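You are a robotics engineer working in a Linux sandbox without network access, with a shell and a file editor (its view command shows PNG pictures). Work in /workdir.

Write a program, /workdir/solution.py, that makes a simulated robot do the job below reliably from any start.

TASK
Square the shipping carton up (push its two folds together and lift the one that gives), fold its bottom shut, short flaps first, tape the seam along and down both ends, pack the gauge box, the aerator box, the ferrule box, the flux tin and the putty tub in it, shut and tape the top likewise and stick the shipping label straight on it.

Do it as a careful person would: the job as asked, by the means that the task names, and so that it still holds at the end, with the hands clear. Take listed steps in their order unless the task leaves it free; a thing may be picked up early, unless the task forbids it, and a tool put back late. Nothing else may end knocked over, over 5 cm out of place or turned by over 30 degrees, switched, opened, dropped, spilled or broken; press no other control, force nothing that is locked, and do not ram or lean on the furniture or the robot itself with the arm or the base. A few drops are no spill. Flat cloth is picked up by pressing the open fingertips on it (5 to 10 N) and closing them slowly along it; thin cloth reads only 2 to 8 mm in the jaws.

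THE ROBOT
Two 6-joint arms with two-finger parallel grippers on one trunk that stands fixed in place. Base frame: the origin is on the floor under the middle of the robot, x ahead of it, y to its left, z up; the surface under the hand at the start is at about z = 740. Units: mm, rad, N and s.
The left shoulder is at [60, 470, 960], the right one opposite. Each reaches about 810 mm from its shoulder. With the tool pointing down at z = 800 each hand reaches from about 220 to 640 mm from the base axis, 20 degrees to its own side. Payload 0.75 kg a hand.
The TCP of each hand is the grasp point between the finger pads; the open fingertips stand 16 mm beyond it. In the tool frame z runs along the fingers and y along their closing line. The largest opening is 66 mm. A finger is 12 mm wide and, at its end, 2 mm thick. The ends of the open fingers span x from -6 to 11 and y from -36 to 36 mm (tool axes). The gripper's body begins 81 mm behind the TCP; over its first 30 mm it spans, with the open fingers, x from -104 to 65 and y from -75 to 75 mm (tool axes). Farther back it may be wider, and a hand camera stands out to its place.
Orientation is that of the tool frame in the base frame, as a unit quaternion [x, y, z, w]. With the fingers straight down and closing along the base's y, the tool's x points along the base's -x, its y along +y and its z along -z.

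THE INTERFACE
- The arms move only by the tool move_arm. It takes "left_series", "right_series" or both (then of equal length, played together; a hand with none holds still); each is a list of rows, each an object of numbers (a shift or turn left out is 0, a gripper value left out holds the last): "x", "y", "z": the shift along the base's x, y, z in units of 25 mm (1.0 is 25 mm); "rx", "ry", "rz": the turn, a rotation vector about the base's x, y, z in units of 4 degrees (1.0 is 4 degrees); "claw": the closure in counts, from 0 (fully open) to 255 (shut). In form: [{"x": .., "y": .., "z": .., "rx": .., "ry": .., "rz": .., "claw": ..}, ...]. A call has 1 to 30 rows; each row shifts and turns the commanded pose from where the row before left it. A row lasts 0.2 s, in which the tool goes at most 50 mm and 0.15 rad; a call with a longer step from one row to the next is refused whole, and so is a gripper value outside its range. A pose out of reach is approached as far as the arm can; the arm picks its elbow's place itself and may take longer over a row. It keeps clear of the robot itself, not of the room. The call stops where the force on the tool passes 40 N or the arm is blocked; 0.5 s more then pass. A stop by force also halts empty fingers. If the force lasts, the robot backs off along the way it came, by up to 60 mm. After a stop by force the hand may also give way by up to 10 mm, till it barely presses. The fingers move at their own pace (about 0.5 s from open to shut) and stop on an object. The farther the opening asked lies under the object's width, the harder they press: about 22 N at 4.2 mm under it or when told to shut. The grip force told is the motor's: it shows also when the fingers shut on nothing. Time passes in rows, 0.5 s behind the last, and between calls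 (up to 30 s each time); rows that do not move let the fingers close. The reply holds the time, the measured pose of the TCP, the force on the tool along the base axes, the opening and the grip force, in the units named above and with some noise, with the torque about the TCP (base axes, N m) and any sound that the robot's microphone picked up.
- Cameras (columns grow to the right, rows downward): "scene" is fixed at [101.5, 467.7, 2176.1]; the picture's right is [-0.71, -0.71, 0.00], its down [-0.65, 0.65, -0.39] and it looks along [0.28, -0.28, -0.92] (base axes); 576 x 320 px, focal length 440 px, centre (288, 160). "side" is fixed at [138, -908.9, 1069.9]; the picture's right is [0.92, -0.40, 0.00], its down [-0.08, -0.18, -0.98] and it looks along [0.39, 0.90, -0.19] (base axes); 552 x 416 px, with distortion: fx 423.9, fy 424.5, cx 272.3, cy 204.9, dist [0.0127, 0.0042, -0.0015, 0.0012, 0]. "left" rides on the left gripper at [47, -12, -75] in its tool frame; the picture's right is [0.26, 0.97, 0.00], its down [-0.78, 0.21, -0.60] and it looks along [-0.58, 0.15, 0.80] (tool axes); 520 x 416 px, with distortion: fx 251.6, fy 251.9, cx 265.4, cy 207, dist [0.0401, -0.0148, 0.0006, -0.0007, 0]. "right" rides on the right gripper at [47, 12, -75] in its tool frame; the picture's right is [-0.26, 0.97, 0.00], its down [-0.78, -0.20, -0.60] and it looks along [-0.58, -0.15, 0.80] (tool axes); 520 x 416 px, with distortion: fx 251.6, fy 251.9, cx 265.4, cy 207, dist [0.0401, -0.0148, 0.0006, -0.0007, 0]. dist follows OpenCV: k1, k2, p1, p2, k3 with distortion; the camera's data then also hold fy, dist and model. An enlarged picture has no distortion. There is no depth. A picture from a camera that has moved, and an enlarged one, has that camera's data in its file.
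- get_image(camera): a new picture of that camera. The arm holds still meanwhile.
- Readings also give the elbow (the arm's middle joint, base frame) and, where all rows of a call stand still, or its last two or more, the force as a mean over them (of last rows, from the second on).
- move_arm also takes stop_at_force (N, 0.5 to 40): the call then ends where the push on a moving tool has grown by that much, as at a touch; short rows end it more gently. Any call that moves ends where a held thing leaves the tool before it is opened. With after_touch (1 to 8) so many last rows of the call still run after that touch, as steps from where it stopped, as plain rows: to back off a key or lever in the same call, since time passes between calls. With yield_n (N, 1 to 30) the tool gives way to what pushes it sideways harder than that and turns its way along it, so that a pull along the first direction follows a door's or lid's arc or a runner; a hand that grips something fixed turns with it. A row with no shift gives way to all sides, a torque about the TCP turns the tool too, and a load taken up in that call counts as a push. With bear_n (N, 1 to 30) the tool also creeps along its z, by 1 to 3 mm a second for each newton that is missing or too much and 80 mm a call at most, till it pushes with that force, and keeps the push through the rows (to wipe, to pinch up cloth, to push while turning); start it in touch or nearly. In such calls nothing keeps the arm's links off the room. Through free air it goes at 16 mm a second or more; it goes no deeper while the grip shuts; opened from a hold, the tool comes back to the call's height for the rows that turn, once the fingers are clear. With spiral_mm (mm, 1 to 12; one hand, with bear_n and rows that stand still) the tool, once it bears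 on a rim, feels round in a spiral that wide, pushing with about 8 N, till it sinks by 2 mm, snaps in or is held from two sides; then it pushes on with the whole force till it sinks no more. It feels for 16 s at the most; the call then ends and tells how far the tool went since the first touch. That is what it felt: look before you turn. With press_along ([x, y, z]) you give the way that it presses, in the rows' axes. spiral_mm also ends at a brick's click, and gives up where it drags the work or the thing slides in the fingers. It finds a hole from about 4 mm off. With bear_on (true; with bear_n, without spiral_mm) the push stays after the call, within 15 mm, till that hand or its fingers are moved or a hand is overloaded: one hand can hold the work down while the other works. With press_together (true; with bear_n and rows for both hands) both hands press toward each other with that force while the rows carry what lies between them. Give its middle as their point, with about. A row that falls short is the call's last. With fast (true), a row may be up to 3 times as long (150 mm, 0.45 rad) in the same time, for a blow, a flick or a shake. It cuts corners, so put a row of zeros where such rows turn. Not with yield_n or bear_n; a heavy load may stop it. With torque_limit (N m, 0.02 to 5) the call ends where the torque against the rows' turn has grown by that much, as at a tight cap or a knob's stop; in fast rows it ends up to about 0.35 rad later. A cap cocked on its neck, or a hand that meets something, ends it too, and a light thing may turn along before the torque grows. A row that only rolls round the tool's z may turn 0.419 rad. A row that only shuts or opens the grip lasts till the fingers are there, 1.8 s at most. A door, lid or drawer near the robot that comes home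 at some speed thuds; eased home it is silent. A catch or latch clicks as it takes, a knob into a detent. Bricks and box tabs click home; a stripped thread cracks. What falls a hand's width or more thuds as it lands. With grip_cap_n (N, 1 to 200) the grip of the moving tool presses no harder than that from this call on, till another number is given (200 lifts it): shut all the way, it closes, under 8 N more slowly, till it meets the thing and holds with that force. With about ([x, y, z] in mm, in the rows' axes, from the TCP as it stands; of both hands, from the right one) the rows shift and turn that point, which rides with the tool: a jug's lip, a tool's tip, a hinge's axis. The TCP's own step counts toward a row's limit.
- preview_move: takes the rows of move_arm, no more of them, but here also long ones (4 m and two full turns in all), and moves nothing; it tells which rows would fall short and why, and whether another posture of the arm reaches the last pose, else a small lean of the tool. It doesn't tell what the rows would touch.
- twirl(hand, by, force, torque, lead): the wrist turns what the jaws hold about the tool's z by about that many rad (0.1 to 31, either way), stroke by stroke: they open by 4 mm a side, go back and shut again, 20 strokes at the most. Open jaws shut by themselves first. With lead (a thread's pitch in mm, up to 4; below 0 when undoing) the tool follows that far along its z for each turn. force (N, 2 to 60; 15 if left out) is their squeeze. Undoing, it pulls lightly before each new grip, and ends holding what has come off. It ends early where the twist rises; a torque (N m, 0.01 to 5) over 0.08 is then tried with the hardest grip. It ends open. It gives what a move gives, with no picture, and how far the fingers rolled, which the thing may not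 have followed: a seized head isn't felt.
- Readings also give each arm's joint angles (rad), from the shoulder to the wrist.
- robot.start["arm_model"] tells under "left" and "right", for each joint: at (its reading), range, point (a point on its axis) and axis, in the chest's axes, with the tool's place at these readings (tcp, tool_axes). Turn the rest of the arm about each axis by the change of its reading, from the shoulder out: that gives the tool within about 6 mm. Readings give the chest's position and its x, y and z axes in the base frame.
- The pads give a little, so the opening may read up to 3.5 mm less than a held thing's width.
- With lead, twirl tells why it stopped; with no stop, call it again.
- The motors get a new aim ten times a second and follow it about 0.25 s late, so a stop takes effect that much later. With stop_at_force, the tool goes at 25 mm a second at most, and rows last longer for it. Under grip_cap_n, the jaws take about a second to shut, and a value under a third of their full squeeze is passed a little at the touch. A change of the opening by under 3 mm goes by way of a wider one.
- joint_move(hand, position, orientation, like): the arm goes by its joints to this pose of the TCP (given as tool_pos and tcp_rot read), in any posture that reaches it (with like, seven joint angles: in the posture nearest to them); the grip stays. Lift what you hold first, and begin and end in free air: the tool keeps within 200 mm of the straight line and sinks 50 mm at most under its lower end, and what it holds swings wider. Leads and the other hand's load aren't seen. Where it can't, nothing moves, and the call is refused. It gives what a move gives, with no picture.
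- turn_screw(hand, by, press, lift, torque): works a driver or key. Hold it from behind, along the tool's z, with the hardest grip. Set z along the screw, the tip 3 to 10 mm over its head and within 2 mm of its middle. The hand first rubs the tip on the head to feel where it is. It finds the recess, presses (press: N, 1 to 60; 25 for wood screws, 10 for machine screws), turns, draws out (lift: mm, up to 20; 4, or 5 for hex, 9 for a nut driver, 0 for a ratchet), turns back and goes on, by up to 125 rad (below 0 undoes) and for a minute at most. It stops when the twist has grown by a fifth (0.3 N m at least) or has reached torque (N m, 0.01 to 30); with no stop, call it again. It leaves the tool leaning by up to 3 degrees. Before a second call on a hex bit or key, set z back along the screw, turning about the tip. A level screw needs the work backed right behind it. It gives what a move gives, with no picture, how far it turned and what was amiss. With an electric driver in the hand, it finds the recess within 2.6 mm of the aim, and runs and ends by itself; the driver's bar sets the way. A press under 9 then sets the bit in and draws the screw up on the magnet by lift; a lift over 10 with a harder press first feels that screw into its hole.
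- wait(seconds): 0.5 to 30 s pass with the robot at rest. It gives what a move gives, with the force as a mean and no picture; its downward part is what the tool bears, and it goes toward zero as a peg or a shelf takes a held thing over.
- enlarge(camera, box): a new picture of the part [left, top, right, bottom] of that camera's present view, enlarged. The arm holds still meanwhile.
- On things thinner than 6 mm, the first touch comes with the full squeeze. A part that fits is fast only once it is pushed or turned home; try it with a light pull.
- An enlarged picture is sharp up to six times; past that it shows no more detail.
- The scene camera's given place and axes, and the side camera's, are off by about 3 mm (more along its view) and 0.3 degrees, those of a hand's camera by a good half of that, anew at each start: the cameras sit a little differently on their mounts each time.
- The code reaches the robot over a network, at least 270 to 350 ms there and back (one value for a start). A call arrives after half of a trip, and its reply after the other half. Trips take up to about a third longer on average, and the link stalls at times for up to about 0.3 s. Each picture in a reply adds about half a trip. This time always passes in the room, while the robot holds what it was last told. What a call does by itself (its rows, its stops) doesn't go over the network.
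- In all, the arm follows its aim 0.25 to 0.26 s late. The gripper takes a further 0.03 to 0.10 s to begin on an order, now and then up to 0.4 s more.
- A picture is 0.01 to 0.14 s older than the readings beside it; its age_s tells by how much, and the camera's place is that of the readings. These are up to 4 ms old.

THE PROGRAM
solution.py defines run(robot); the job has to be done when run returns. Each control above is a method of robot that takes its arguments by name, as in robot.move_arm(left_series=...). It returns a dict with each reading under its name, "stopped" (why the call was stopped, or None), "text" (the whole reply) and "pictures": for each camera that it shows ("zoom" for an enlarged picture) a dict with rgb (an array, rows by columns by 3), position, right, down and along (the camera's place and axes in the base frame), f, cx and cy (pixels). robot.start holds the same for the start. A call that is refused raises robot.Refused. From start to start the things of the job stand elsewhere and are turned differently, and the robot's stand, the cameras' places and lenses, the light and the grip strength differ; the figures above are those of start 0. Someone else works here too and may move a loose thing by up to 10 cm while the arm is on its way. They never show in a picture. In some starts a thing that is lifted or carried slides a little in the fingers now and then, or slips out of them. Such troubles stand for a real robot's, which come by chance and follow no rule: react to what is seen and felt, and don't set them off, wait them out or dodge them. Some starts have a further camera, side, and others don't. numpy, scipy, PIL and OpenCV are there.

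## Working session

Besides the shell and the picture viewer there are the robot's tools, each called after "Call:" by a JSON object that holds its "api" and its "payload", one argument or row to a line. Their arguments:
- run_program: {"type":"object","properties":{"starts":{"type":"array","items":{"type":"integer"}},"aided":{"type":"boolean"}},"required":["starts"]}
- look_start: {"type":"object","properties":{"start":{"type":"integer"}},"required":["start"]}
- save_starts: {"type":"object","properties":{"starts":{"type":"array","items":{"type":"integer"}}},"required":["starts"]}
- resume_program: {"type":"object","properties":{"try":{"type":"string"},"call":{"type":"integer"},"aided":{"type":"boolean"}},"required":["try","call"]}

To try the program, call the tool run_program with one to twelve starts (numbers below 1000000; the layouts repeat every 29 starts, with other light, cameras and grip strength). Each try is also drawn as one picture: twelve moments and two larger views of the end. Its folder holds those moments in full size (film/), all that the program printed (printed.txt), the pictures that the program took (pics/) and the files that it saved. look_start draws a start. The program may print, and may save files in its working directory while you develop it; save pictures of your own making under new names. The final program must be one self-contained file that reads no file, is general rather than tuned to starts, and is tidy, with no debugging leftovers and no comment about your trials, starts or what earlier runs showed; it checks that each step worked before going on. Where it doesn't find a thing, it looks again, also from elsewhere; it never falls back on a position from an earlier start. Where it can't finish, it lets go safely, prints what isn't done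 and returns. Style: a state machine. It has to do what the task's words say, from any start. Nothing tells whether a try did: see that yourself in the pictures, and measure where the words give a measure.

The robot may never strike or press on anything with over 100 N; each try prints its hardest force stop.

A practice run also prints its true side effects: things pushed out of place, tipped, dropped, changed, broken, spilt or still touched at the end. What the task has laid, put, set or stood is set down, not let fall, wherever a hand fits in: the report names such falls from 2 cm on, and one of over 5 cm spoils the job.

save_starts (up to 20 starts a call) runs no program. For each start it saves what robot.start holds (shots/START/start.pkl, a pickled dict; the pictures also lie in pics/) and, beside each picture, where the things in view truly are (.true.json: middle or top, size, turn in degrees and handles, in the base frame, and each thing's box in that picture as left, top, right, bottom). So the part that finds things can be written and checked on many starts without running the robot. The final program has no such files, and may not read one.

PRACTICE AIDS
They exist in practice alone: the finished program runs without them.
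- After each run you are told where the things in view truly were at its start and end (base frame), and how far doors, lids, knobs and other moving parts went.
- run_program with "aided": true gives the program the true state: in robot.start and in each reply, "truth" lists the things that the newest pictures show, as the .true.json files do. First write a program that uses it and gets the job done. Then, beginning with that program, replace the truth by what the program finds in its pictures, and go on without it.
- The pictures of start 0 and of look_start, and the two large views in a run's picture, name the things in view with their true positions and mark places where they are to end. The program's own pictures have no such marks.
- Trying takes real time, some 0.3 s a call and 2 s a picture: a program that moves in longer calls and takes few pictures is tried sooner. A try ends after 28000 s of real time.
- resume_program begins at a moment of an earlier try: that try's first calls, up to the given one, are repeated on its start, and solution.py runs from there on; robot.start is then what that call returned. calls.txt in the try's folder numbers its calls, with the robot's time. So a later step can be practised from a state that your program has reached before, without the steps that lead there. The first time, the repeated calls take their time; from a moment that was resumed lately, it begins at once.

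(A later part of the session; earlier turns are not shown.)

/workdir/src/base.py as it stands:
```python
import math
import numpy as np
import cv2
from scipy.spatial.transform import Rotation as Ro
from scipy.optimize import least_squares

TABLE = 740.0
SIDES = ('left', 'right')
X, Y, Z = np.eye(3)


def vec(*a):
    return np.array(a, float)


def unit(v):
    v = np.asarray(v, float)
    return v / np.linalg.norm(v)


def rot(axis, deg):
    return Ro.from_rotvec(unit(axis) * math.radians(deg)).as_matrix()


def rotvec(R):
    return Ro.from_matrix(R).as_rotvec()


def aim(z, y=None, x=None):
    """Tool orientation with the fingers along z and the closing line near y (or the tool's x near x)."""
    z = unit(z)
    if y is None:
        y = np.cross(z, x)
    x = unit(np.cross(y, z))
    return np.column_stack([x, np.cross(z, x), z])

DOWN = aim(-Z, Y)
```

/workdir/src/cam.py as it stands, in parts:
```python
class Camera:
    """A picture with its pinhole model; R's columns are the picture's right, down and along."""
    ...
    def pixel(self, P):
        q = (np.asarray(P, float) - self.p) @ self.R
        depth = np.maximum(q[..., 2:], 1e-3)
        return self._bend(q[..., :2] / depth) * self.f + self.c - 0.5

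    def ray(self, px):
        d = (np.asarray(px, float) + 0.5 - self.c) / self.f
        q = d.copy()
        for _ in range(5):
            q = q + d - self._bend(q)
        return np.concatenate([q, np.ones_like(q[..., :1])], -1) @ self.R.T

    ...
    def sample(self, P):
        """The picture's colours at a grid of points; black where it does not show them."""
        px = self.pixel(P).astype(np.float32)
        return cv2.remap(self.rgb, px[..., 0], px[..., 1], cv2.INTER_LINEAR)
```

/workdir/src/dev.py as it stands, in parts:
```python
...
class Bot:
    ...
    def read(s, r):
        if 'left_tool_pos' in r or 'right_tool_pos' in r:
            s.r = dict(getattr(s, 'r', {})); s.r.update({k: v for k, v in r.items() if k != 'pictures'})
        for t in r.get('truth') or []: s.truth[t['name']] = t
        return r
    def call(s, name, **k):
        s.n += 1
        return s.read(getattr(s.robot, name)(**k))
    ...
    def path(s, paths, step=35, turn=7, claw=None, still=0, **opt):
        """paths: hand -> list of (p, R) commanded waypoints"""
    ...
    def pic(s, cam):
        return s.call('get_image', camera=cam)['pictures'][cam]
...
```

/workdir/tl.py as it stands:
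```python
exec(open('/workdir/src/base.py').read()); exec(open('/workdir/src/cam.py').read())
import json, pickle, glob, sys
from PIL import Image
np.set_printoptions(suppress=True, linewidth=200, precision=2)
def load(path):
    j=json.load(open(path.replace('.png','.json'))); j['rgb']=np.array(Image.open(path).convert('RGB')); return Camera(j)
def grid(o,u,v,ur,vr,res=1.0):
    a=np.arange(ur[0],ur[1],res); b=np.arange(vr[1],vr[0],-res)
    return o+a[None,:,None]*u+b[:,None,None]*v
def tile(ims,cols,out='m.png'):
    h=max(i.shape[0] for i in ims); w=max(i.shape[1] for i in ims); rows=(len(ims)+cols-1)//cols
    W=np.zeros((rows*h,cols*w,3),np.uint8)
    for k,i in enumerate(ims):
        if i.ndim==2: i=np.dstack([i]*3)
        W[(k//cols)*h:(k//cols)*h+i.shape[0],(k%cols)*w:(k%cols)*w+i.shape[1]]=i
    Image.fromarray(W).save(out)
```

View /workdir/m.png

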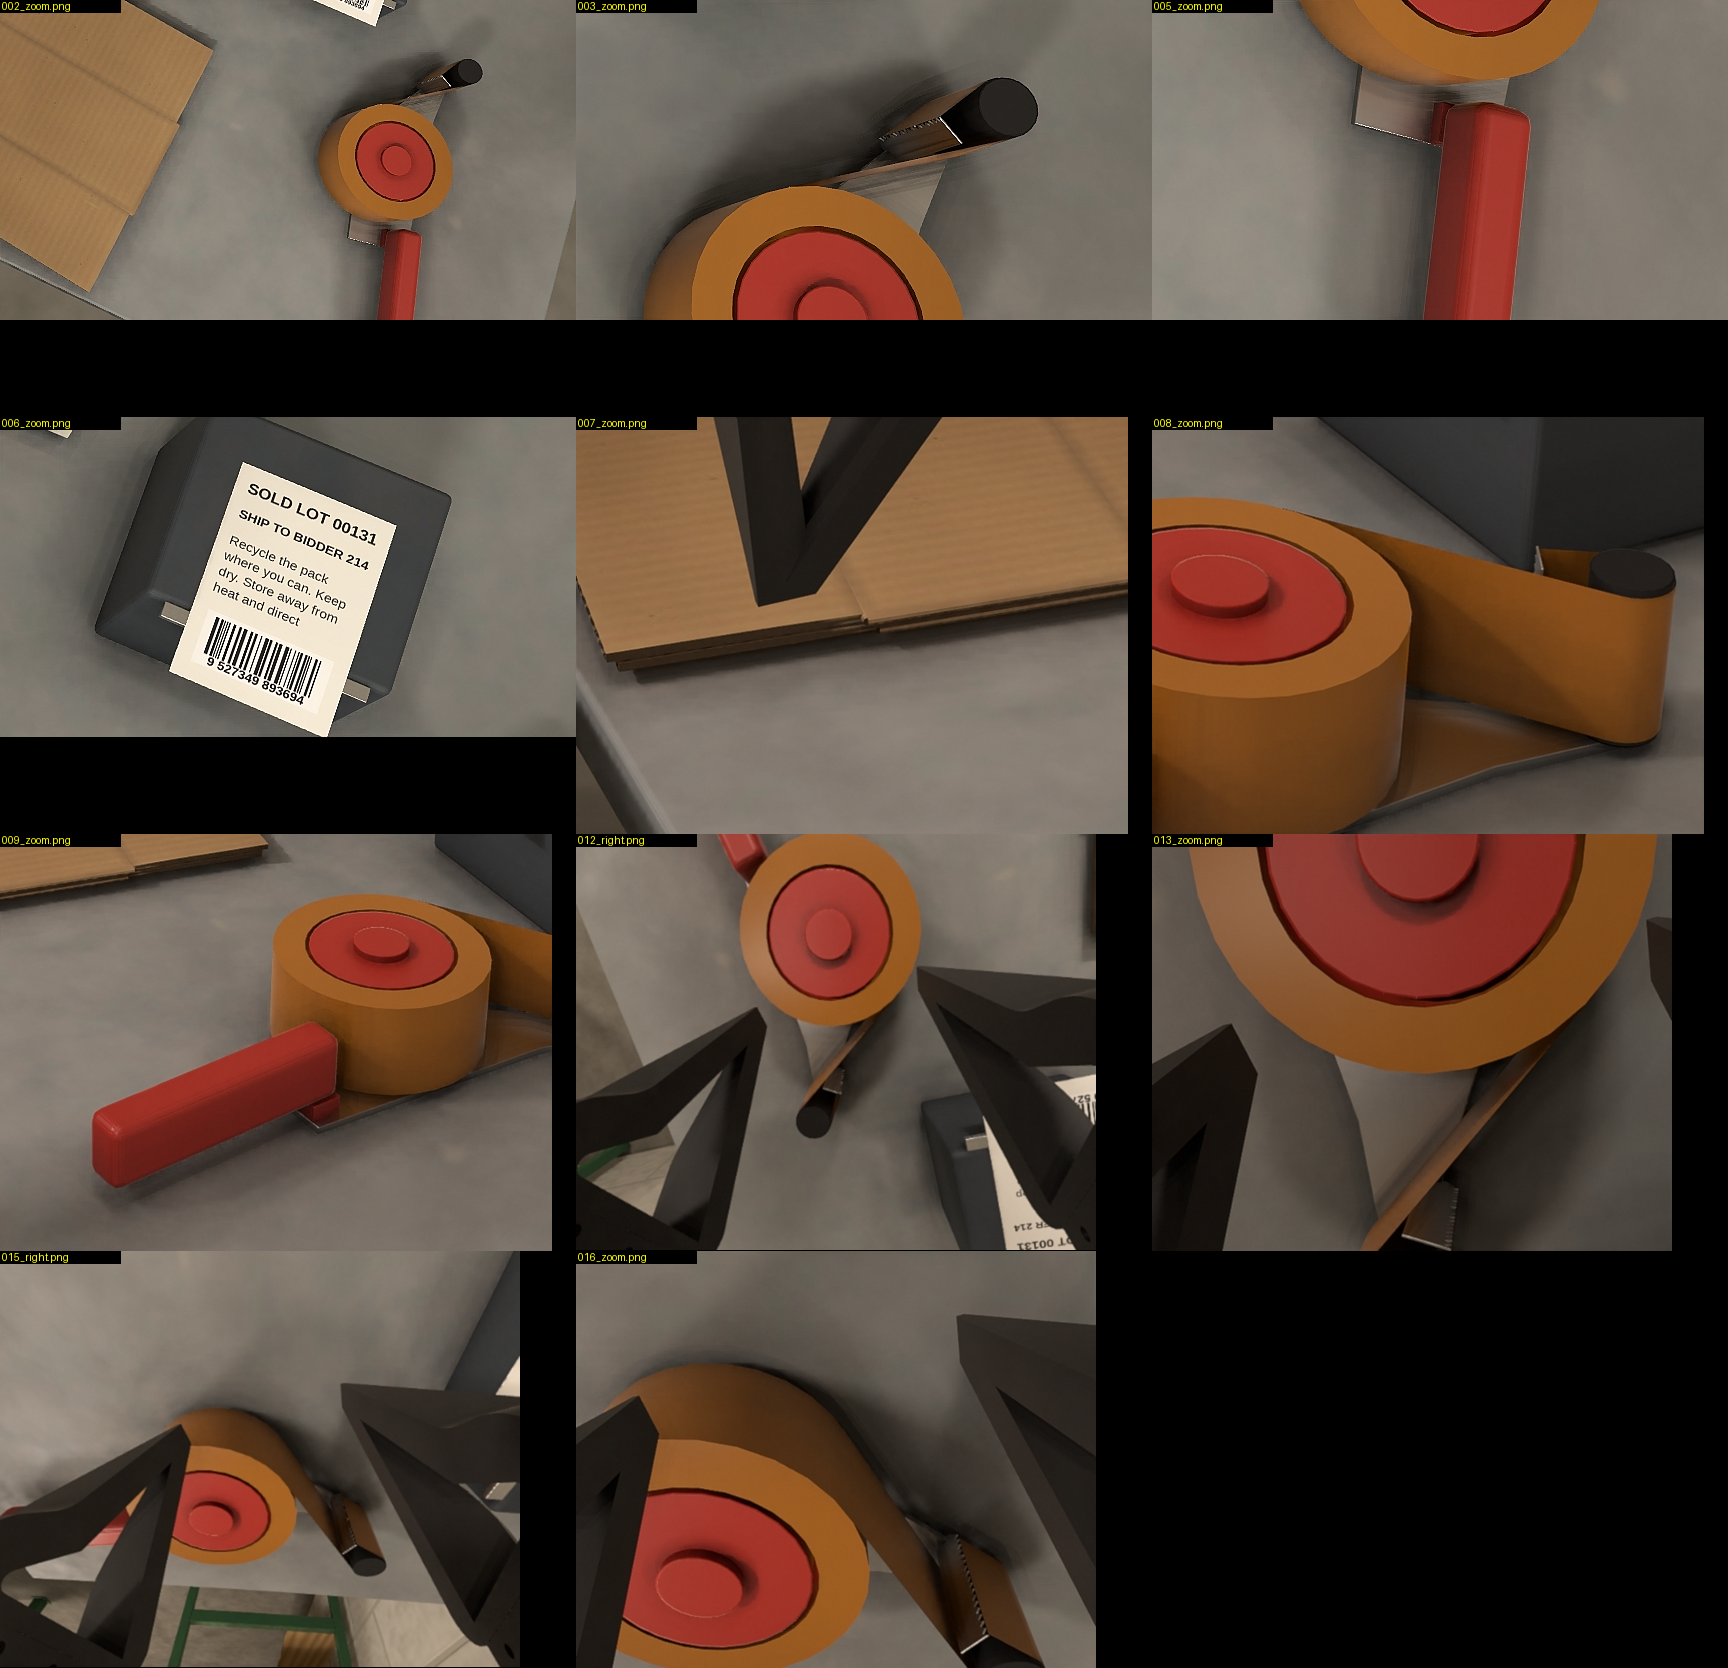

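```bash
cd /workdir; cat > t3.py <<'E'
from tl import *
c=vec(494,-491,0); yaw=math.radians(10); u=vec(math.cos(yaw),math.sin(yaw),0); v=np.cross(Z,u)
def rect(f,z,ur,vr,res,st):
    cam=load(f); im=cam.sample(grid(c+z*Z,u,v,ur,vr,res)).copy()
    for a in range(ur[0],ur[1],st):
        x=int((a-ur[0])/res); cv2.putText(im,str(a),(x-8,12),0,0.4,(0,255,0))
        for b in range(vr[0],vr[1],st):
            y=int((vr[1]-b)/res); cv2.circle(im,(x,y),1,(0,255,0),-1); cv2.putText(im,str(b),(2,y+4),0,0.4,(0,255,0))
    return im
a=rect('runs/007_start18/pics/002_zoom.png',795,(-170,170),(-80,80),0.33,20)
b=rect('runs/007_start18/pics/003_zoom.png',795,(50,170),(-30,50),0.12,10)
s=pickle.load(open('shots/4/start.pkl','rb'))
tile([a,b],1)
cam=load('runs/007_start18/pics/009_zoom.png')
E
python3 t3.py; python3 - <<'E'
import json,glob
for i in range(29):
    for c in ('scene','side','right'):
        for t in json.load(open(f'/workdir/shots/{i}/pics/000_{c}.true.json'))['things']:
            if 'gun' in t['name'] or 'feeder' in t['name']: print(i,c,t)
E
```

```text
10 scene {'name': 'red tape gun', 'centre': [444.0, -491.0, 769.0], 'size': [307.0, 125.0, 58.0], 'yaw': 10.0, 'tilt': 0, 'foot_top_z': [740.0, 798.0], 'handles': [[355.0, -524.0, 769.0]], 'box': [199, 250, 261, 294]}
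10 side {'name': 'red tape gun', 'centre': [444.0, -491.0, 769.0], 'size': [307.0, 125.0, 58.0], 'yaw': 10.0, 'tilt': 0, 'foot_top_z': [740.0, 798.0], 'handles': [[355.0, -524.0, 769.0]], 'box': [264, 70, 376, 108]}
10 right {'name': 'red tape gun', 'centre': [444.0, -491.0, 769.0], 'size': [307.0, 125.0, 58.0], 'yaw': 10.0, 'tilt': 0, 'foot_top_z': [740.0, 798.0], 'handles': [[355.0, -524.0, 769.0]], 'box': [395, -7, 499, 132]}
14 scene {'name': 'red tape gun', 'centre': [444.0, -491.0, 769.0], 'size': [307.0, 125.0, 58.0], 'yaw': 10.0, 'tilt': 0, 'foot_top_z': [740.0, 798.0], 'handles': [[355.0, -524.0, 769.0]], 'box': [411, 302, 489, 320]}
14 side {'name': 'red tape gun', 'centre': [444.0, -491.0, 769.0], 'size': [307.0, 125.0, 58.0], 'yaw': 10.0, 'tilt': 0, 'foot_top_z': [740.0, 798.0], 'handles': [[355.0, -524.0, 769.0]], 'box': [277, 116, 391, 152]}
14 right {'name': 'red tape gun', 'centre': [444.0, -491.0, 769.0], 'size': [307.0, 125.0, 58.0], 'yaw': 10.0, 'tilt': 0, 'foot_top_z': [740.0, 798.0], 'handles': [[355.0, -524.0, 769.0]], 'box': [384, -7, 514, 128]}
```

View /workdir/m.png

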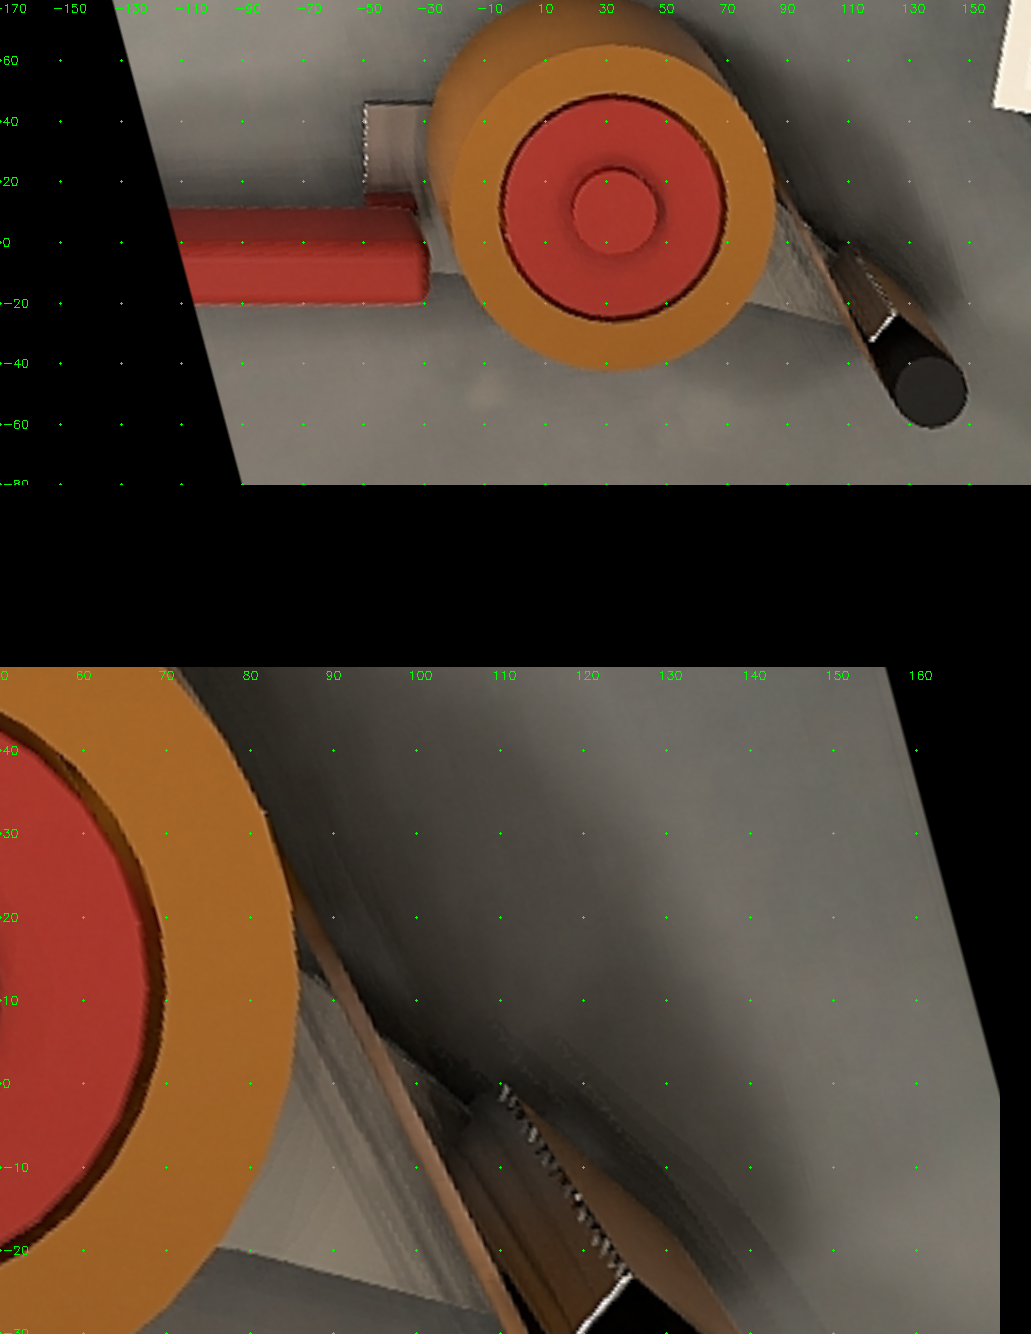

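```bash
cd /workdir; cat > t2.py <<'E'
from tl import *
from scipy.ndimage import map_coordinates, gaussian_filter
import copy
log,am,truth=pickle.load(open(sys.argv[1]+'/log.pkl','rb'))
c=np.array(truth['shipping carton']['centre']); yaw=math.radians(truth['shipping carton']['yaw'])
u=vec(math.cos(yaw),math.sin(yaw),0); v=np.cross(Z,u); o=vec(c[0],c[1],0)
def top(a): return np.interp(a,[-120,50,290],[747.8,753.7,753.7])
def lines():
    L=[]
    for a in np.linspace(-108,278,40):
        if abs(a-50)<8: continue
        vE,vC=(136,50.7) if a>50 else (132.5,47)
        if a>50: L+= [(a,vE,0,1,0),(a,-vE,0,-1,0)]
        L+=[(a,vC,0,1,1),(a,-vC,0,1,1)]
    for b in np.linspace(-127,127,30):
        if abs(b)>55: L+=[(-116.5,b,-1,0,0),(286.5,b,1,0,0),(50,b,1,0,1)]
        elif abs(b)<43: L+=[(50,b,1,0,1),(-120,b,-1,0,0),(290,b,1,0,0)]
    L=np.array(L); P=o+L[:,:1]*u+L[:,1:2]*v+top(L[:,0])[:,None]*Z
    return P,L[:,2:3]*u+L[:,3:4]*v,L[:,4],L
def moved(cam,x):
    k=copy.copy(cam); k.p=cam.p+x[:3]; k.R=Ro.from_rotvec(x[3:6]/300).as_matrix()@cam.R; return k
def resid(k,q,P,N):
    d=k.ray(q); W=k.p+d*((P[:,2]-k.p[2])/d[:,2])[:,None]
    return ((W-P)*N).sum(1)
def fit(cam):
    im=cam.rgb.astype(float); lum=im.mean(2); chroma=gaussian_filter(im[...,0]-im[...,2],0.7); ll=np.log(gaussian_filter(lum,0.7)+5)
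    dark=cv2.morphologyEx((lum<62).astype(np.uint8),cv2.MORPH_OPEN,np.ones((9,9))); dark=cv2.dilate(dark,np.ones((9,9)))
    P,N,T,L=lines(); x=np.zeros(6)
    m=(chroma>45).astype(np.float32); valid=1-dark
    G=grid(o+753*Z,u,v,(-200,370),(-220,220),5); A=((G-o)@u>-117)&((G-o)@u<287)&(abs((G-o)@v)<136)
    for s in (10,4):
        mm=gaussian_filter(m*valid,s)/(gaussian_filter(valid.astype(float),s)+1e-3); AA=gaussian_filter(A.astype(float),s*0.3)
        def res(x):
            px=moved(cam,x).pixel(G); w=map_coordinates(valid,[px[...,1],px[...,0]],order=0,cval=0)
            return np.r_[((map_coordinates(mm,[px[...,1],px[...,0]],order=1,mode='nearest')-AA)*w).ravel(),x*0.03]
        x=least_squares(res,x,diff_step=None,x_scale=1,jac=lambda x:np.column_stack([(res(x+e*.5)-res(x-e*.5)) for e in np.eye(6)])).x
    for rng in (14,10,6,4,3):
        k=moved(cam,x); s=np.arange(-rng-4,rng+4.1,0.5); px=k.pixel(P[:,None]+N[:,None]*s[None,:,None])
        f=lambda a,o=1,cv=0:map_coordinates(a,[px[...,1],px[...,0]],order=o,cval=cv)
        ok=f(valid,0).min(1)>0
        ok&=~((T==0)&(((k.p-P)*N).sum(1)>0))
        C=f(chroma); Lq=f(ll)
        sc=np.where(T[:,None]==0,(C[:,4:-12]-C[:,12:-4])/15+(C[:,7:-9]-C[:,9:-7])/10,(Lq[:,:-16]+Lq[:,16:]-2*Lq[:,8:-8])/0.05)
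        j=sc.argmax(1); ok&=sc.max(1)>1
        q=px[np.arange(len(P)),j+8][ok]
        x=least_squares(lambda x:resid(moved(cam,x),q,P[ok],N[ok]),x,loss='cauchy',f_scale=rng/6).x
    return moved(cam,x),(q,P[ok],N[ok])
def fk(m,q):
    R=np.eye(3); t=np.zeros(3); ax=[]
    for i in (0,1,3,4,5,6):
        a=unit(m['axis'][i]); p=np.array(m['point'][i])+960*Z; Ri=Ro.from_rotvec(a*(q[i]-m['at'][i])).as_matrix()
        ax.append((R@a,R@p+t)); t=R@(p-Ri@p)+t; R=R@Ri
    return R,t,ax
data={'left':[],'right':[]}
for h,r,p in log:
    if h=='scene': continue
    cam=Camera(p); k,obs=fit(cam)
    P=np.array(r[h+'_tool_pos']); R=Ro.from_quat(r[h+'_tcp_rot']).as_matrix()
    dR=k.R@cam.R.T; Pt=k.p+dR@(P-cam.p); q=np.array(r[h+'_joint angles'])
    Rf,t,ax=fk(am[h],q)
    print(h[0],'e%.2f'%np.median(abs(resid(k,*obs))),len(obs[0]),'dP',(Pt-P).round(1),'tool',(R.T@(Pt-P)).round(1),'dR',np.degrees(rotvec(dR)).round(1),'tool',np.degrees(R.T@rotvec(dR)).round(1),q.round(1)[[0,1,3,4,5,6]],(Rf@(np.array(am[h]['tcp'])+960*Z)+t-P).round(1))
    J=np.array([np.r_[np.cross(a,P-p),a] for a,p in ax]).T
    print('      dq',np.degrees(np.linalg.solve(J,np.r_[Pt-P,rotvec(dR)])).round(1))
    data[h].append((cam,obs,q,P,R,ax))
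pickle.dump(data,open('cal.pkl','wb'))
for h in SIDES:
    def true(x,d):
        cam,obs,q,P,R,ax=d; q2=q.copy(); q2[[0,1,3,4,5,6]]+=np.radians(x[:6])
        R0,t0,_=fk(am[h],q); R1,t1,_=fk(am[h],q2); D=R1@R0.T
        k=copy.copy(cam); k.p=D@(cam.p+R@x[6:9]-t0)+t1+x[12:15]; k.R=D@cam.R@Ro.from_rotvec(np.radians(x[9:12])).as_matrix(); return k
    f=lambda x:np.r_[np.concatenate([resid(true(x,d),*d[1]) for d in data[h]]),x[6:9]*2,x[9:12]*10,x[12:15]*2]
    x=least_squares(f,np.zeros(15),loss='soft_l1').x
    print(h,x.round(2),[np.median(abs(resid(true(x,d),*d[1]))).round(1).item() for d in data[h]])
E
python3 t2.py runs/005_start18
```

```text
l e0.47 149 dP [  4.9 -15.1   9.1] tool [-15.  -10.2   2.3] dR [ 1.6 -4.2 -3.6] tool [ 0.  -2.7  5.1] [ 1.3  0.   2.3 -1.2  0.6  1.7] [ 0.1  0.6 -0.5]
      dq [ 0.7  1.5 -2.4 -3.5  1.2 -2.1]
l e0.46 152 dP [ 7.4 -9.9  8.5] tool [-13.4  -6.8  -1. ] dR [ 2.4 -3.9 -2.9] tool [-1.2 -2.8  4.4] [ 1.3  0.3  1.7 -0.7  0.8  1.3] [ 0.1 -0.1 -0. ]
      dq [ 0.7  1.5 -2.9 -3.4  2.  -2.3]
l e0.47 146 dP [ 7.3 -2.9 -1.9] tool [-5.2  5.5  2.8] dR [ 4.1 -2.  -2.1] tool [-3.1  2.9  2.7] [ 0.8  0.5  1.1  0.1  1.4 -0.3] [-0.1  0.1 -0.6]
      dq [ 1.1  3.2 -5.4 -4.2  3.9 -0.5]
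l e0.41 153 dP [ 9.7 -1.8 -0.9] tool [-5.9  7.7  1.9] dR [ 3.7 -2.  -0.8] tool [-3.3  2.4  1.4] [ 0.9  0.6  0.7  0.   1.6 -0.2] [-0.4 -0.2  0.6]
      dq [ 0.7  4.8 -8.6 -3.8  5.5 -0.7]
l e0.37 123 dP [ 2.2 -7.8  0.7] tool [-6.3 -3.3  3.9] dR [ 3.7 -2.6 -3.9] tool [-1.1  1.2  5.8] [ 1.  -0.   2.1 -0.1  0.4  0.2] [ 0.3 -0.1  0. ]
      dq [ 1.1  1.6 -2.7 -3.5  2.5 -1.7]
l e0.48 123 dP [ 0.  -7.2 -0.8] tool [-4.7 -4.   3.9] dR [ 3.8 -2.  -4.4] tool [-0.9  2.1  5.7] [ 0.9  0.1  2.   0.2  0.5 -0.2] [-0.  -0.1  0.2]
      dq [ 1.4  1.6 -2.7 -4.8  2.8 -0.2]
r e0.42 146 dP [ 3.6 -1.6  3. ] tool [-4.2 -0.4 -2.6] dR [0.8 2.9 0.1] tool [ 0.2  3.  -0.1] [ 0.9  0.6  0.9 -0.1  1.7  1.2] [-0.1 -0.  -0.4]
      dq [-1.5  1.8 -3.9  2.8  3.3 -1.5]
r e0.03 118 dP [4.8 0.3 0.6] tool [-3.7  3.   0.9] dR [-0.2  2.9 -0.6] tool [ 2.   2.2 -0.2] [ 1.1  0.6  0.9 -0.4  1.7  1.7] [-0.2 -0.1 -0.4]
      dq [-1.4  2.5 -4.9  2.3  3.5 -2.1]
r e0.44 136 dP [ 2.7 -3.7 -0.1] tool [-3.4 -1.8  2.5] dR [-0.5  2.3 -1.2] tool [2.  1.7 0.1] [ 1.3  0.7  1.1 -0.6  1.6  1.9] [-0.6 -0.2 -0.5]
      dq [-1.1  0.3 -1.2  2.1  1.4 -1.4]
r e0.40 141 dP [ 2.8 -5.9  2.1] tool [ 2.8 -5.8 -2.2] dR [1.6 3.  0.5] tool [-3.3  0.7 -0.4] [ 0.7  0.5  0.9  0.   1.7 -0.2] [-0.1 -0.3 -0.4]
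      dq [-2.   1.  -2.1  3.1  2.5 -1.9]
r e0.08 127 dP [ 0.8 -3.4  1.7] tool [-0.6 -3.5 -1.6] dR [ 0.9  2.6 -0.4] tool [-1.1  2.4  0.6] [ 0.8  0.1  1.7 -0.1  1.2  0.7] [ 0.2 -0.1 -0. ]
      dq [-1.6  0.2 -0.9  2.9  1.5 -2.2]
r e0.15 149 dP [ 3.2 -2.4  4. ] tool [-3.7 -1.  -4.2] dR [1.3 2.7 0.3] tool [-0.2  2.9 -0.3] [0.7 0.6 0.9 0.  1.7 1.1] [0.2 0.3 0.3]
      dq [-1.5  1.5 -3.3  2.7  2.9 -1.3]
r e0.47 136 dP [ 2.5 -4.1 -0.8] tool [ 1.2 -4.7  0.1] dR [ 0.8  2.  -0.7] tool [-1.2  0.9  1.7] [ 0.7 -0.2  2.4  0.1  0.4 -0.1] [-0.3  0.2  0.1]
      dq [-2.1  0.3 -0.5  6.1  1.5 -5.7]
r e0.45 158 dP [ 1.6 -2.4  2.2] tool [-1.9 -2.5 -1.8] dR [ 0.7  2.8 -0.3] tool [-0.8  2.7  0.5] [ 0.9  0.2  1.5 -0.2  1.3  0.8] [ 0.  -0.1  0.2]
      dq [-1.6  0.6 -1.7  2.9  2.1 -1.9]
r e0.47 134 dP [ 1.6 -3.6  1.8] tool [ 2.1 -2.8 -2.6] dR [1.7 2.3 0. ] tool [-2.7 -0.6  0.7] [ 0.5  0.2  1.6  0.2  1.2 -0.7] [-0.1  0.5  0.3]
      dq [-1.8  0.7 -1.2  2.9  2.2 -2. ]
left [ 1.37  0.25 -0.36 -4.72  1.48 -0.35 -3.3   1.25  0.68  0.2  -0.17 -0.12  3.29 -5.97 -0.1 ] [0.5, 0.4, 0.4, 0.4, 0.3, 0.5]
right [-0.62  0.11 -0.29  2.    1.31 -0.45  0.83  0.03 -1.29  0.24  0.37  0.13  4.58 -1.45  1.11] [0.4, 0.6, 0.4, 0.4, 0.4, 0.3, 0.5, 0.4, 0.6]
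```

```bash
cd /workdir; cat > src/kin.py <<'E'


# ---------------------------------------------------------------- arm model

SIGN = {'left': 1.0, 'right': -1.0}
UPPER, UPPER_BEND, FORE, HAND = 305.9, 0.1974, 300.0, 199.7
Q_MIN = vec(-3.054, -1.815, 0.035, -3.054, -1.833, -3.054)
Q_MAX = vec(3.054, 1.222, 3.107, 3.054, 2.199, 3.054)


def shoulder(h):
    return vec(60, 470 * SIGN[h], 960)


def _ry(a):
    c, s = math.cos(a), math.sin(a)
    return np.array([[c, 0, s], [0, 1, 0], [-s, 0, c]])


def _rz(a):
    c, s = math.cos(a), math.sin(a)
    return np.array([[c, -s, 0], [s, c, 0], [0, 0, 1]])


def forward(h, q):
    """TCP, tool orientation, joint axes and a point on each axis."""
    m = -SIGN[h]
    A = _rz(m * q[0])
    s = shoulder(h)
    elbow = s + A @ _ry(q[1] + UPPER_BEND)[:, 2] * UPPER
    B = A @ _ry(q[1] + q[2])
    wrist = elbow + B[:, 2] * FORE
    C = B @ _rz(m * q[3])
    R = C @ _ry(q[4]) @ _rz(m * q[5])
    axes = np.array([m * Z, A[:, 1], A[:, 1], m * B[:, 2], C[:, 1], m * R[:, 2]])
    return wrist + R[:, 2] * HAND, R, axes, np.array([s, s, elbow, wrist, wrist, wrist])


def postures(h, p, R):
    """The joint angles within range that put the tool at (p, R)."""
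    m = -SIGN[h]
    w = p - R[:, 2] * HAND - shoulder(h)
    d = np.linalg.norm(w)
    if not 120 < d < UPPER + FORE - 1:
        return []
    yaw = math.atan2(w[1], w[0])
    lean = math.atan2(math.hypot(w[0], w[1]), w[2])
    up = lean - math.acos((d * d + UPPER ** 2 - FORE ** 2) / (2 * d * UPPER))
    fore = lean + math.acos((d * d + FORE ** 2 - UPPER ** 2) / (2 * d * FORE))
    W = (_rz(yaw) @ _ry(fore)).T @ R
    found = []
    for k in (1, -1):
        q = vec(m * yaw, up - UPPER_BEND, fore - up + UPPER_BEND,
                m * math.atan2(k * W[1, 2], k * W[0, 2]), k * math.acos(np.clip(W[2, 2], -1, 1)),
                m * math.atan2(k * W[2, 1], -k * W[2, 0]))
        if np.all(q > Q_MIN) and np.all(q < Q_MAX):
            found.append(q)
    return found
E
cat > mk.sh <<'E'
#!/bin/bash
cd /workdir; cat src/base.py src/kin.py src/cam.py src/dev.py "$@" > solution.py; python3 -m py_compile solution.py
E
sed -i 's#exec(open(./workdir/src/cam.py.).read())#exec(open("/workdir/src/cam.py").read()); exec(open("/workdir/src/kin.py").read())#' tl.py
cat > exp/e3.py <<'E'
def run(robot):
    np.set_printoptions(suppress=True, linewidth=200)
    b = Bot(robot); log = []
    c = np.array(b.truth['shipping carton']['centre']); yaw = math.radians(b.truth['shipping carton']['yaw'])
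    u = vec(math.cos(yaw), math.sin(yaw), 0); mid = c + 85 * u
    rng = np.random.default_rng(int(abs(c[1])))
    park = {'left': vec(250, 560, 1050), 'right': vec(250, -560, 1050)}
    b.path({h: [(park[h], DOWN)] for h in SIDES})
    log.append(('scene', b.r, b.pic('scene')))
    for h, sg in (('left', 1), ('right', -1)):
        k = 0
        while k < 18:
            R = Ro.random(random_state=rng).as_matrix()
            view = R @ unit([-0.4, 0, 1.0])
            if view[2] > -0.55 or R[2, 2] > 0.1: continue
            p = mid + vec(rng.uniform(-40, 40), sg * rng.uniform(-30, 80), 0) - view * rng.uniform(170, 330) - R @ vec(47, 0, -75) * 0.7
            if p[2] < 880 or p[0] < 260 or p[0] > 560: continue
            qs = postures(h, p, R)
            if not qs or qs[0][2] < 0.6: continue
            q = qs[rng.integers(len(qs))]
            if abs(q[3]) > 2.2 or abs(q[4]) < 0.2: continue
            try:
                b.call('joint_move', hand=h, position=p.tolist(), orientation=Ro.from_matrix(R).as_quat().tolist(), like=np.insert(q, 2, 0).tolist())
            except robot.Refused as e:
                print('ref', str(e)[:60]); continue
            k += 1
            log.append((h, b.r, b.pic(h)))
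        b.call('joint_move', hand=h, position=park[h].tolist(), orientation=[0, 1, 0, 0], like=np.insert(postures(h, park[h], DOWN)[0], 2, 0).tolist())
    pickle.dump((log, robot.start['arm_model'], b.truth), open('log.pkl', 'wb'))
E
./mk.sh exp/e3.py; python3 - <<'E'
from tl import *
log,am,truth=pickle.load(open('runs/005_start18/log.pkl','rb'))
for h,r,p in log[1::3]:
    q=np.array(r[h+'_joint angles'])[[0,1,3,4,5,6]]; P,R,_,_=forward(h,q); R0=Ro.from_quat(r[h+'_tcp_rot']).as_matrix()
    print(P-r[h+'_tool_pos'], np.degrees(rotvec(R@R0.T)), [x-q for x in postures(h,np.array(r[h+'_tool_pos']),R0)][:1])
E
```

```text
[ 0.16  0.22 -0.53] [0.18 0.05 0.03] [array([ 0., -0.,  0., -0., -0.,  0.])]
[-0.18 -0.37  0.48] [-0.06 -0.06 -0.04] [array([-0., -0.,  0.,  0., -0., -0.])]
[ 0.01  0.24 -0.54] [-0.07  0.11  0.01] [array([-0., -0.,  0., -0., -0.,  0.])]
[ 0.22 -0.19 -0.51] [-0.11  0.1   0.03] [array([ 0., -0.,  0.,  0., -0.,  0.])]
[0.1  0.4  0.16] [-0.1   0.06  0.04] [array([-0., -0.,  0.,  0., -0., -0.])]
```

Call:
{"api": "run_program", "payload": {
  "starts": [18,7,15],
  "aided": true
}}

```text
start 18: the program ran to its end; ended at 144 s after 76 calls; force stops 0; side effects: none; picture: runs/008_start18/film.png
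truly, at the start (base frame, mm): shipping carton middle [465.0, 8.0, 742.0], turned -96.0 degrees; gauge box middle [347.0, 232.0, 758.0], turned -14.0 degrees; shipping carton inside top [420.0, 13.0, 828.0], turned -96.0 degrees; aerator box middle [398.0, 384.0, 755.0], turned -115.0 degrees; ferrule box middle [450.0, 286.0, 754.0], turned 101.0 degrees; flux tin middle [625.0, 279.0, 752.0], turned -6.0 degrees; putty tub middle [608.0, 358.0, 759.0], turned -124.0 degrees; shipping label middle [695.0, -375.0, 815.0], turned -90.0 degrees; shipping carton back bottom flap middle [353.0, -151.0, 752.0], turned to 0.0 degrees (shut 90.0, open 0.0); shipping carton right bottom flap middle [353.0, -186.0, 745.0], turned to -0.0 degrees (shut 90.0, open 0.0); shipping carton front bottom flap middle [371.0, 18.0, 742.0], turned to 0.0 degrees (shut 90.0, open 0.0); shipping carton left bottom flap middle [379.0, 53.0, 749.0], turned to 0.0 degrees (shut 90.0, open 0.0); shipping carton back wall middle [446.0, -161.0, 752.0], turned to 178.0 degrees (shut 90.0, open 0.0); shipping carton right wall middle [442.0, -196.0, 745.0], turned to 2.0 degrees (shut 90.0, open 0.0); shipping carton left wall middle [468.0, 43.0, 749.0], turned to 2.0 degrees (shut 90.0, open 0.0); shipping carton back top flap middle [539.0, -171.0, 752.0], turned to 0.0 degrees (shut 90.0, open 0.0)
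truly, at the end (base frame, mm): shipping carton middle [465.0, 8.0, 742.0], turned -96.0 degrees; gauge box middle [347.0, 232.0, 758.0], turned -14.0 degrees; shipping carton inside top [420.0, 13.0, 828.0], turned -96.0 degrees; aerator box middle [398.0, 384.0, 755.0], turned -115.0 degrees; ferrule box middle [450.0, 286.0, 754.0], turned 101.0 degrees; flux tin middle [625.0, 279.0, 752.0], turned -6.0 degrees; putty tub middle [608.0, 358.0, 759.0], turned -124.0 degrees; shipping label middle [695.0, -375.0, 815.0], turned -90.0 degrees; red tape gun middle [494.0, -491.0, 769.0], turned 10.0 degrees
truly, parts that move: shipping carton back bottom flap turns from 90 (shut) to 0 (open) degrees: 0 at the start, 0 to 0 on the way, 0 at the end; shipping carton right bottom flap turns from 90 (shut) to 0 (open) degrees: -0 at the start, -0 to -0 on the way, -0 at the end; shipping carton front bottom flap turns from 90 (shut) to 0 (open) degrees: 0 at the start, 0 to 0 on the way, 0 at the end; shipping carton left bottom flap turns from 90 (shut) to 0 (open) degrees: 0 at the start, 0 to 0 on the way, 0 at the end; shipping carton back wall turns from 90 (shut) to 0 (open) degrees: 178 at the start, 178 to 178 on the way, 178 at the end; shipping carton right wall turns from 90 (shut) to 0 (open) degrees: 2 at the start, 2 to 2 on the way, 2 at the end; shipping carton left wall turns from 90 (shut) to 0 (open) degrees: 2 at the start, 2 to 2 on the way, 2 at the end; shipping carton back top flap turns from 90 (shut) to 0 (open) degrees: 0 at the start, 0 to 0 on the way, 0 at the end

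start 7: the program ran to its end; ended at 140 s after 78 calls; force stops 0; side effects: none; picture: runs/008_start7/film.png
truly, at the start (base frame, mm): shipping carton middle [475.0, 35.0, 742.0], turned -90.0 degrees; gauge box middle [387.0, 424.0, 758.0], turned 47.0 degrees; shipping carton inside top [430.0, 35.0, 828.0], turned -90.0 degrees; aerator box middle [664.0, 185.0, 755.0], turned -111.0 degrees; ferrule box middle [496.0, 188.0, 754.0], turned 176.0 degrees; flux tin middle [501.0, 453.0, 752.0], turned 144.0 degrees; putty tub middle [329.0, 314.0, 759.0], turned 79.0 degrees; shipping label middle [695.0, -325.0, 815.0], turned -90.0 degrees; shipping carton back bottom flap middle [381.0, -135.0, 752.0], turned to 0.0 degrees (shut 90.0, open 0.0); shipping carton front bottom flap middle [381.0, 35.0, 742.0], turned to 0.0 degrees (shut 90.0, open 0.0); shipping carton left bottom flap middle [385.0, 70.0, 749.0], turned to 0.0 degrees (shut 90.0, open 0.0); shipping carton back wall middle [475.0, -135.0, 752.0], turned to 178.0 degrees (shut 90.0, open 0.0); shipping carton left wall middle [475.0, 70.0, 749.0], turned to 2.0 degrees (shut 90.0, open 0.0); shipping carton back top flap middle [569.0, -135.0, 752.0], turned to 0.0 degrees (shut 90.0, open 0.0); shipping carton front top flap middle [569.0, 35.0, 742.0], turned to 0.0 degrees (shut 90.0, open 0.0); shipping carton left top flap middle [565.0, 70.0, 749.0], turned to 0.0 degrees (shut 90.0, open 0.0)
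truly, at the end (base frame, mm): shipping carton middle [475.0, 35.0, 742.0], turned -90.0 degrees; gauge box middle [387.0, 424.0, 758.0], turned 47.0 degrees; shipping carton inside top [430.0, 35.0, 828.0], turned -90.0 degrees; aerator box middle [664.0, 185.0, 755.0], turned -111.0 degrees; ferrule box middle [496.0, 188.0, 754.0], turned 176.0 degrees; flux tin middle [501.0, 453.0, 752.0], turned 144.0 degrees; putty tub middle [329.0, 314.0, 759.0], turned 79.0 degrees; shipping label middle [695.0, -325.0, 815.0], turned -90.0 degrees; red tape gun middle [494.0, -441.0, 769.0], turned 10.0 degrees
truly, parts that move: shipping carton back bottom flap turns from 90 (shut) to 0 (open) degrees: 0 at the start, 0 to 0 on the way, 0 at the end; shipping carton front bottom flap turns from 90 (shut) to 0 (open) degrees: 0 at the start, 0 to 0 on the way, 0 at the end; shipping carton left bottom flap turns from 90 (shut) to 0 (open) degrees: 0 at the start, 0 to 0 on the way, 0 at the end; shipping carton back wall turns from 90 (shut) to 0 (open) degrees: 178 at the start, 178 to 178 on the way, 178 at the end; shipping carton left wall turns from 90 (shut) to 0 (open) degrees: 2 at the start, 2 to 2 on the way, 2 at the end; shipping carton back top flap turns from 90 (shut) to 0 (open) degrees: 0 at the start, 0 to 0 on the way, 0 at the end; shipping carton front top flap turns from 90 (shut) to 0 (open) degrees: 0 at the start, 0 to 0 on the way, 0 at the end; shipping carton left top flap turns from 90 (shut) to 0 (open) degrees: 0 at the start, 0 to 0 on the way, 0 at the end
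ref it found no way there; nothing moved
ref it found no way there; nothing moved

start 15: the program ran to its end; ended at 150 s after 76 calls; force stops 0; side effects: none; picture: runs/008_start15/film.png
truly, at the start (base frame, mm): shipping carton middle [488.0, -7.0, 742.0], turned -87.0 degrees; gauge box middle [335.0, 358.0, 758.0], turned 168.0 degrees; shipping carton inside top [443.0, -10.0, 828.0], turned -87.0 degrees; aerator box middle [601.0, 275.0, 755.0], turned -17.0 degrees; ferrule box middle [498.0, 234.0, 754.0], turned 122.0 degrees; flux tin middle [503.0, 367.0, 752.0], turned -37.0 degrees; putty tub middle [379.0, 246.0, 759.0], turned 8.0 degrees; shipping label middle [698.0, -391.0, 815.0], turned -83.0 degrees; shipping carton front bottom flap middle [394.0, -12.0, 742.0], turned to 0.0 degrees (shut 90.0, open 0.0); shipping carton left bottom flap middle [396.0, 23.0, 749.0], turned to 0.0 degrees (shut 90.0, open 0.0); shipping carton back bottom flap middle [402.0, -182.0, 752.0], turned to 0.0 degrees (shut 90.0, open 0.0); shipping carton left wall middle [486.0, 28.0, 749.0], turned to 2.0 degrees (shut 90.0, open 0.0); shipping carton right bottom flap middle [408.0, -217.0, 745.0], turned to -0.0 degrees (shut 90.0, open 0.0); shipping carton back wall middle [496.0, -177.0, 752.0], turned to 178.0 degrees (shut 90.0, open 0.0); shipping carton right wall middle [498.0, -212.0, 745.0], turned to 2.0 degrees (shut 90.0, open 0.0); shipping carton left top flap middle [576.0, 32.0, 749.0], turned to 0.0 degrees (shut 90.0, open 0.0)
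truly, at the end (base frame, mm): gauge box middle [335.0, 358.0, 758.0], turned 168.0 degrees; shipping carton inside top [443.0, -10.0, 828.0], turned -87.0 degrees; aerator box middle [601.0, 275.0, 755.0], turned -17.0 degrees; ferrule box middle [498.0, 234.0, 754.0], turned 122.0 degrees; flux tin middle [503.0, 367.0, 752.0], turned -37.0 degrees; putty tub middle [379.0, 246.0, 759.0], turned 8.0 degrees; shipping label middle [698.0, -391.0, 815.0], turned -83.0 degrees; red tape gun middle [444.0, -491.0, 769.0], turned 10.0 degrees
truly, parts that move: shipping carton front bottom flap turns from 90 (shut) to 0 (open) degrees: 0 at the start, 0 to 0 on the way, 0 at the end; shipping carton left bottom flap turns from 90 (shut) to 0 (open) degrees: 0 at the start, 0 to 0 on the way, 0 at the end; shipping carton back bottom flap turns from 90 (shut) to 0 (open) degrees: 0 at the start, 0 to 0 on the way, 0 at the end; shipping carton left wall turns from 90 (shut) to 0 (open) degrees: 2 at the start, 2 to 2 on the way, 2 at the end; shipping carton right bottom flap turns from 90 (shut) to 0 (open) degrees: -0 at the start, -0 to -0 on the way, -0 at the end; shipping carton back wall turns from 90 (shut) to 0 (open) degrees: 178 at the start, 178 to 178 on the way, 178 at the end; shipping carton right wall turns from 90 (shut) to 0 (open) degrees: 2 at the start, 2 to 2 on the way, 2 at the end; shipping carton left top flap turns from 90 (shut) to 0 (open) degrees: 0 at the start, 0 to 0 on the way, 0 at the end
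```

```bash
cd /workdir; ls -d runs/* | tail -3
```

```text
runs/008_start15
runs/008_start18
runs/008_start7
```

```bash
cd /workdir; python3 - <<'E'
s=open('t2.py').read()
s=s[:s.index('def fk(')]
s=s.replace("dark=cv2.morphologyEx((lum<62)","thr=np.median(lum[chroma>40])*0.56; dark=cv2.morphologyEx((lum<thr)").replace("m=(chroma>45)","m=(chroma>0.42*lum)")
s+='''
data={'left':[],'right':[]}
for h,r,p in log:
    if h=='scene': continue
    cam=Camera(p)
    try: k,obs=fit(cam)
    except Exception as e: continue
    P=np.array(r[h+'_tool_pos']); R=Ro.from_quat(r[h+'_tcp_rot']).as_matrix(); q=np.array(r[h+'_joint angles'])[[0,1,3,4,5,6]]
    e=np.percentile(abs(resid(k,*obs)),80); dR=k.R@cam.R.T; Pt=k.p+dR@(P-cam.p)
    if e<1.5 and len(obs[0])>60 and np.linalg.norm(Pt-P)<30: cam.rgb=None; data[h].append((cam,obs,q,P,R,Pt-P,rotvec(dR)))
print({h:len(v) for h,v in data.items()})
pickle.dump(data,open(sys.argv[1]+'/cal.pkl','wb'))
'''
open('t2.py','w').write(s)
E
for d in runs/008*; do python3 t2.py $d; done
cat > t4.py <<'E'
from tl import *
import copy
def resid(k,q,P,N):
    d=k.ray(q); W=k.p+d*((P[:,2]-k.p[2])/d[:,2])[:,None]
    return ((W-P)*N).sum(1)
def grav(h,q):
    P,R,A,O=forward(h,q); el=O[2]; w=O[3]
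    ms=[(0.8,(O[0]+el)/2,1),(0.9,(el+w)/2,2),(0.9,w+R[:,2]*90,5)]
    return np.array([sum(m*A[i]@np.cross(c-O[i],-Z)*9.81e-3 for m,c,j in ms if j>=i) for i in range(6)])
def model(h,x,d,mode):
    cam,obs,q,P,R=d[:5]; _,_,A,O=forward(h,q); g=grav(h,q)
    dq=np.radians(x[:6]); Jv=np.cross(A,P-O)
    if 'sag' in mode: dq=dq+np.radians(x[18:24])*g
    if 'lash' in mode: dq=dq+np.radians(x[24:30])*np.tanh(g/0.05)
    w=dq@A; dp=dq@Jv
    if 'scale' in mode: dp=dp*(1+x[30])
    if 'sep' in mode: dp=dp+np.radians(x[31:37])@Jv
    if 'tcp' in mode: dp=dp+R@x[12:15]
    if 'base' in mode: dp=dp+x[15:18]
    if 'brot' in mode: w=w+np.radians(x[37:40])
    if 'piv' in mode: dp=dp-np.cross(w,R[:,2])*x[40]*10
    D=Ro.from_rotvec(w).as_matrix()
    k=copy.copy(cam); k.p=P+dp+D@(cam.p-P+R@x[6:9]); k.R=D@cam.R@Ro.from_rotvec(np.radians(x[9:12])).as_matrix(); return k,dp,w
for run in sorted(glob.glob('runs/008*')):
  data=pickle.load(open(run+'/cal.pkl','rb'))
  for h in SIDES:
    print(run,h)
    for mode in ((),('tcp','base'),('sag','lash'),('scale',),('piv',),('sep',),('sep','sag','base')):
        pri=np.r_[[.1]*6,[1]*3,[5]*3,[.2]*6,[.1]*23]
        f=lambda x:np.r_[np.concatenate([resid(model(h,x,d,mode)[0],*[o[::3] for o in d[1]]) for d in data[h]]),x*pri]
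        r=least_squares(f,np.zeros(41),max_nfev=5); x=r.x
        print('  ',mode,'rms %.2f'%np.sqrt(np.mean(r.fun[:-41]**2)),x[abs(x)>1e-6].round(1))
E
python3 t4.py
```

```text
{'left': 18, 'right': 18}
{'left': 18, 'right': 18}
{'left': 18, 'right': 18}
Still running in the background as job /tmp/bash_jobs.1000/5b9facfdf998 (pid 1732).
```

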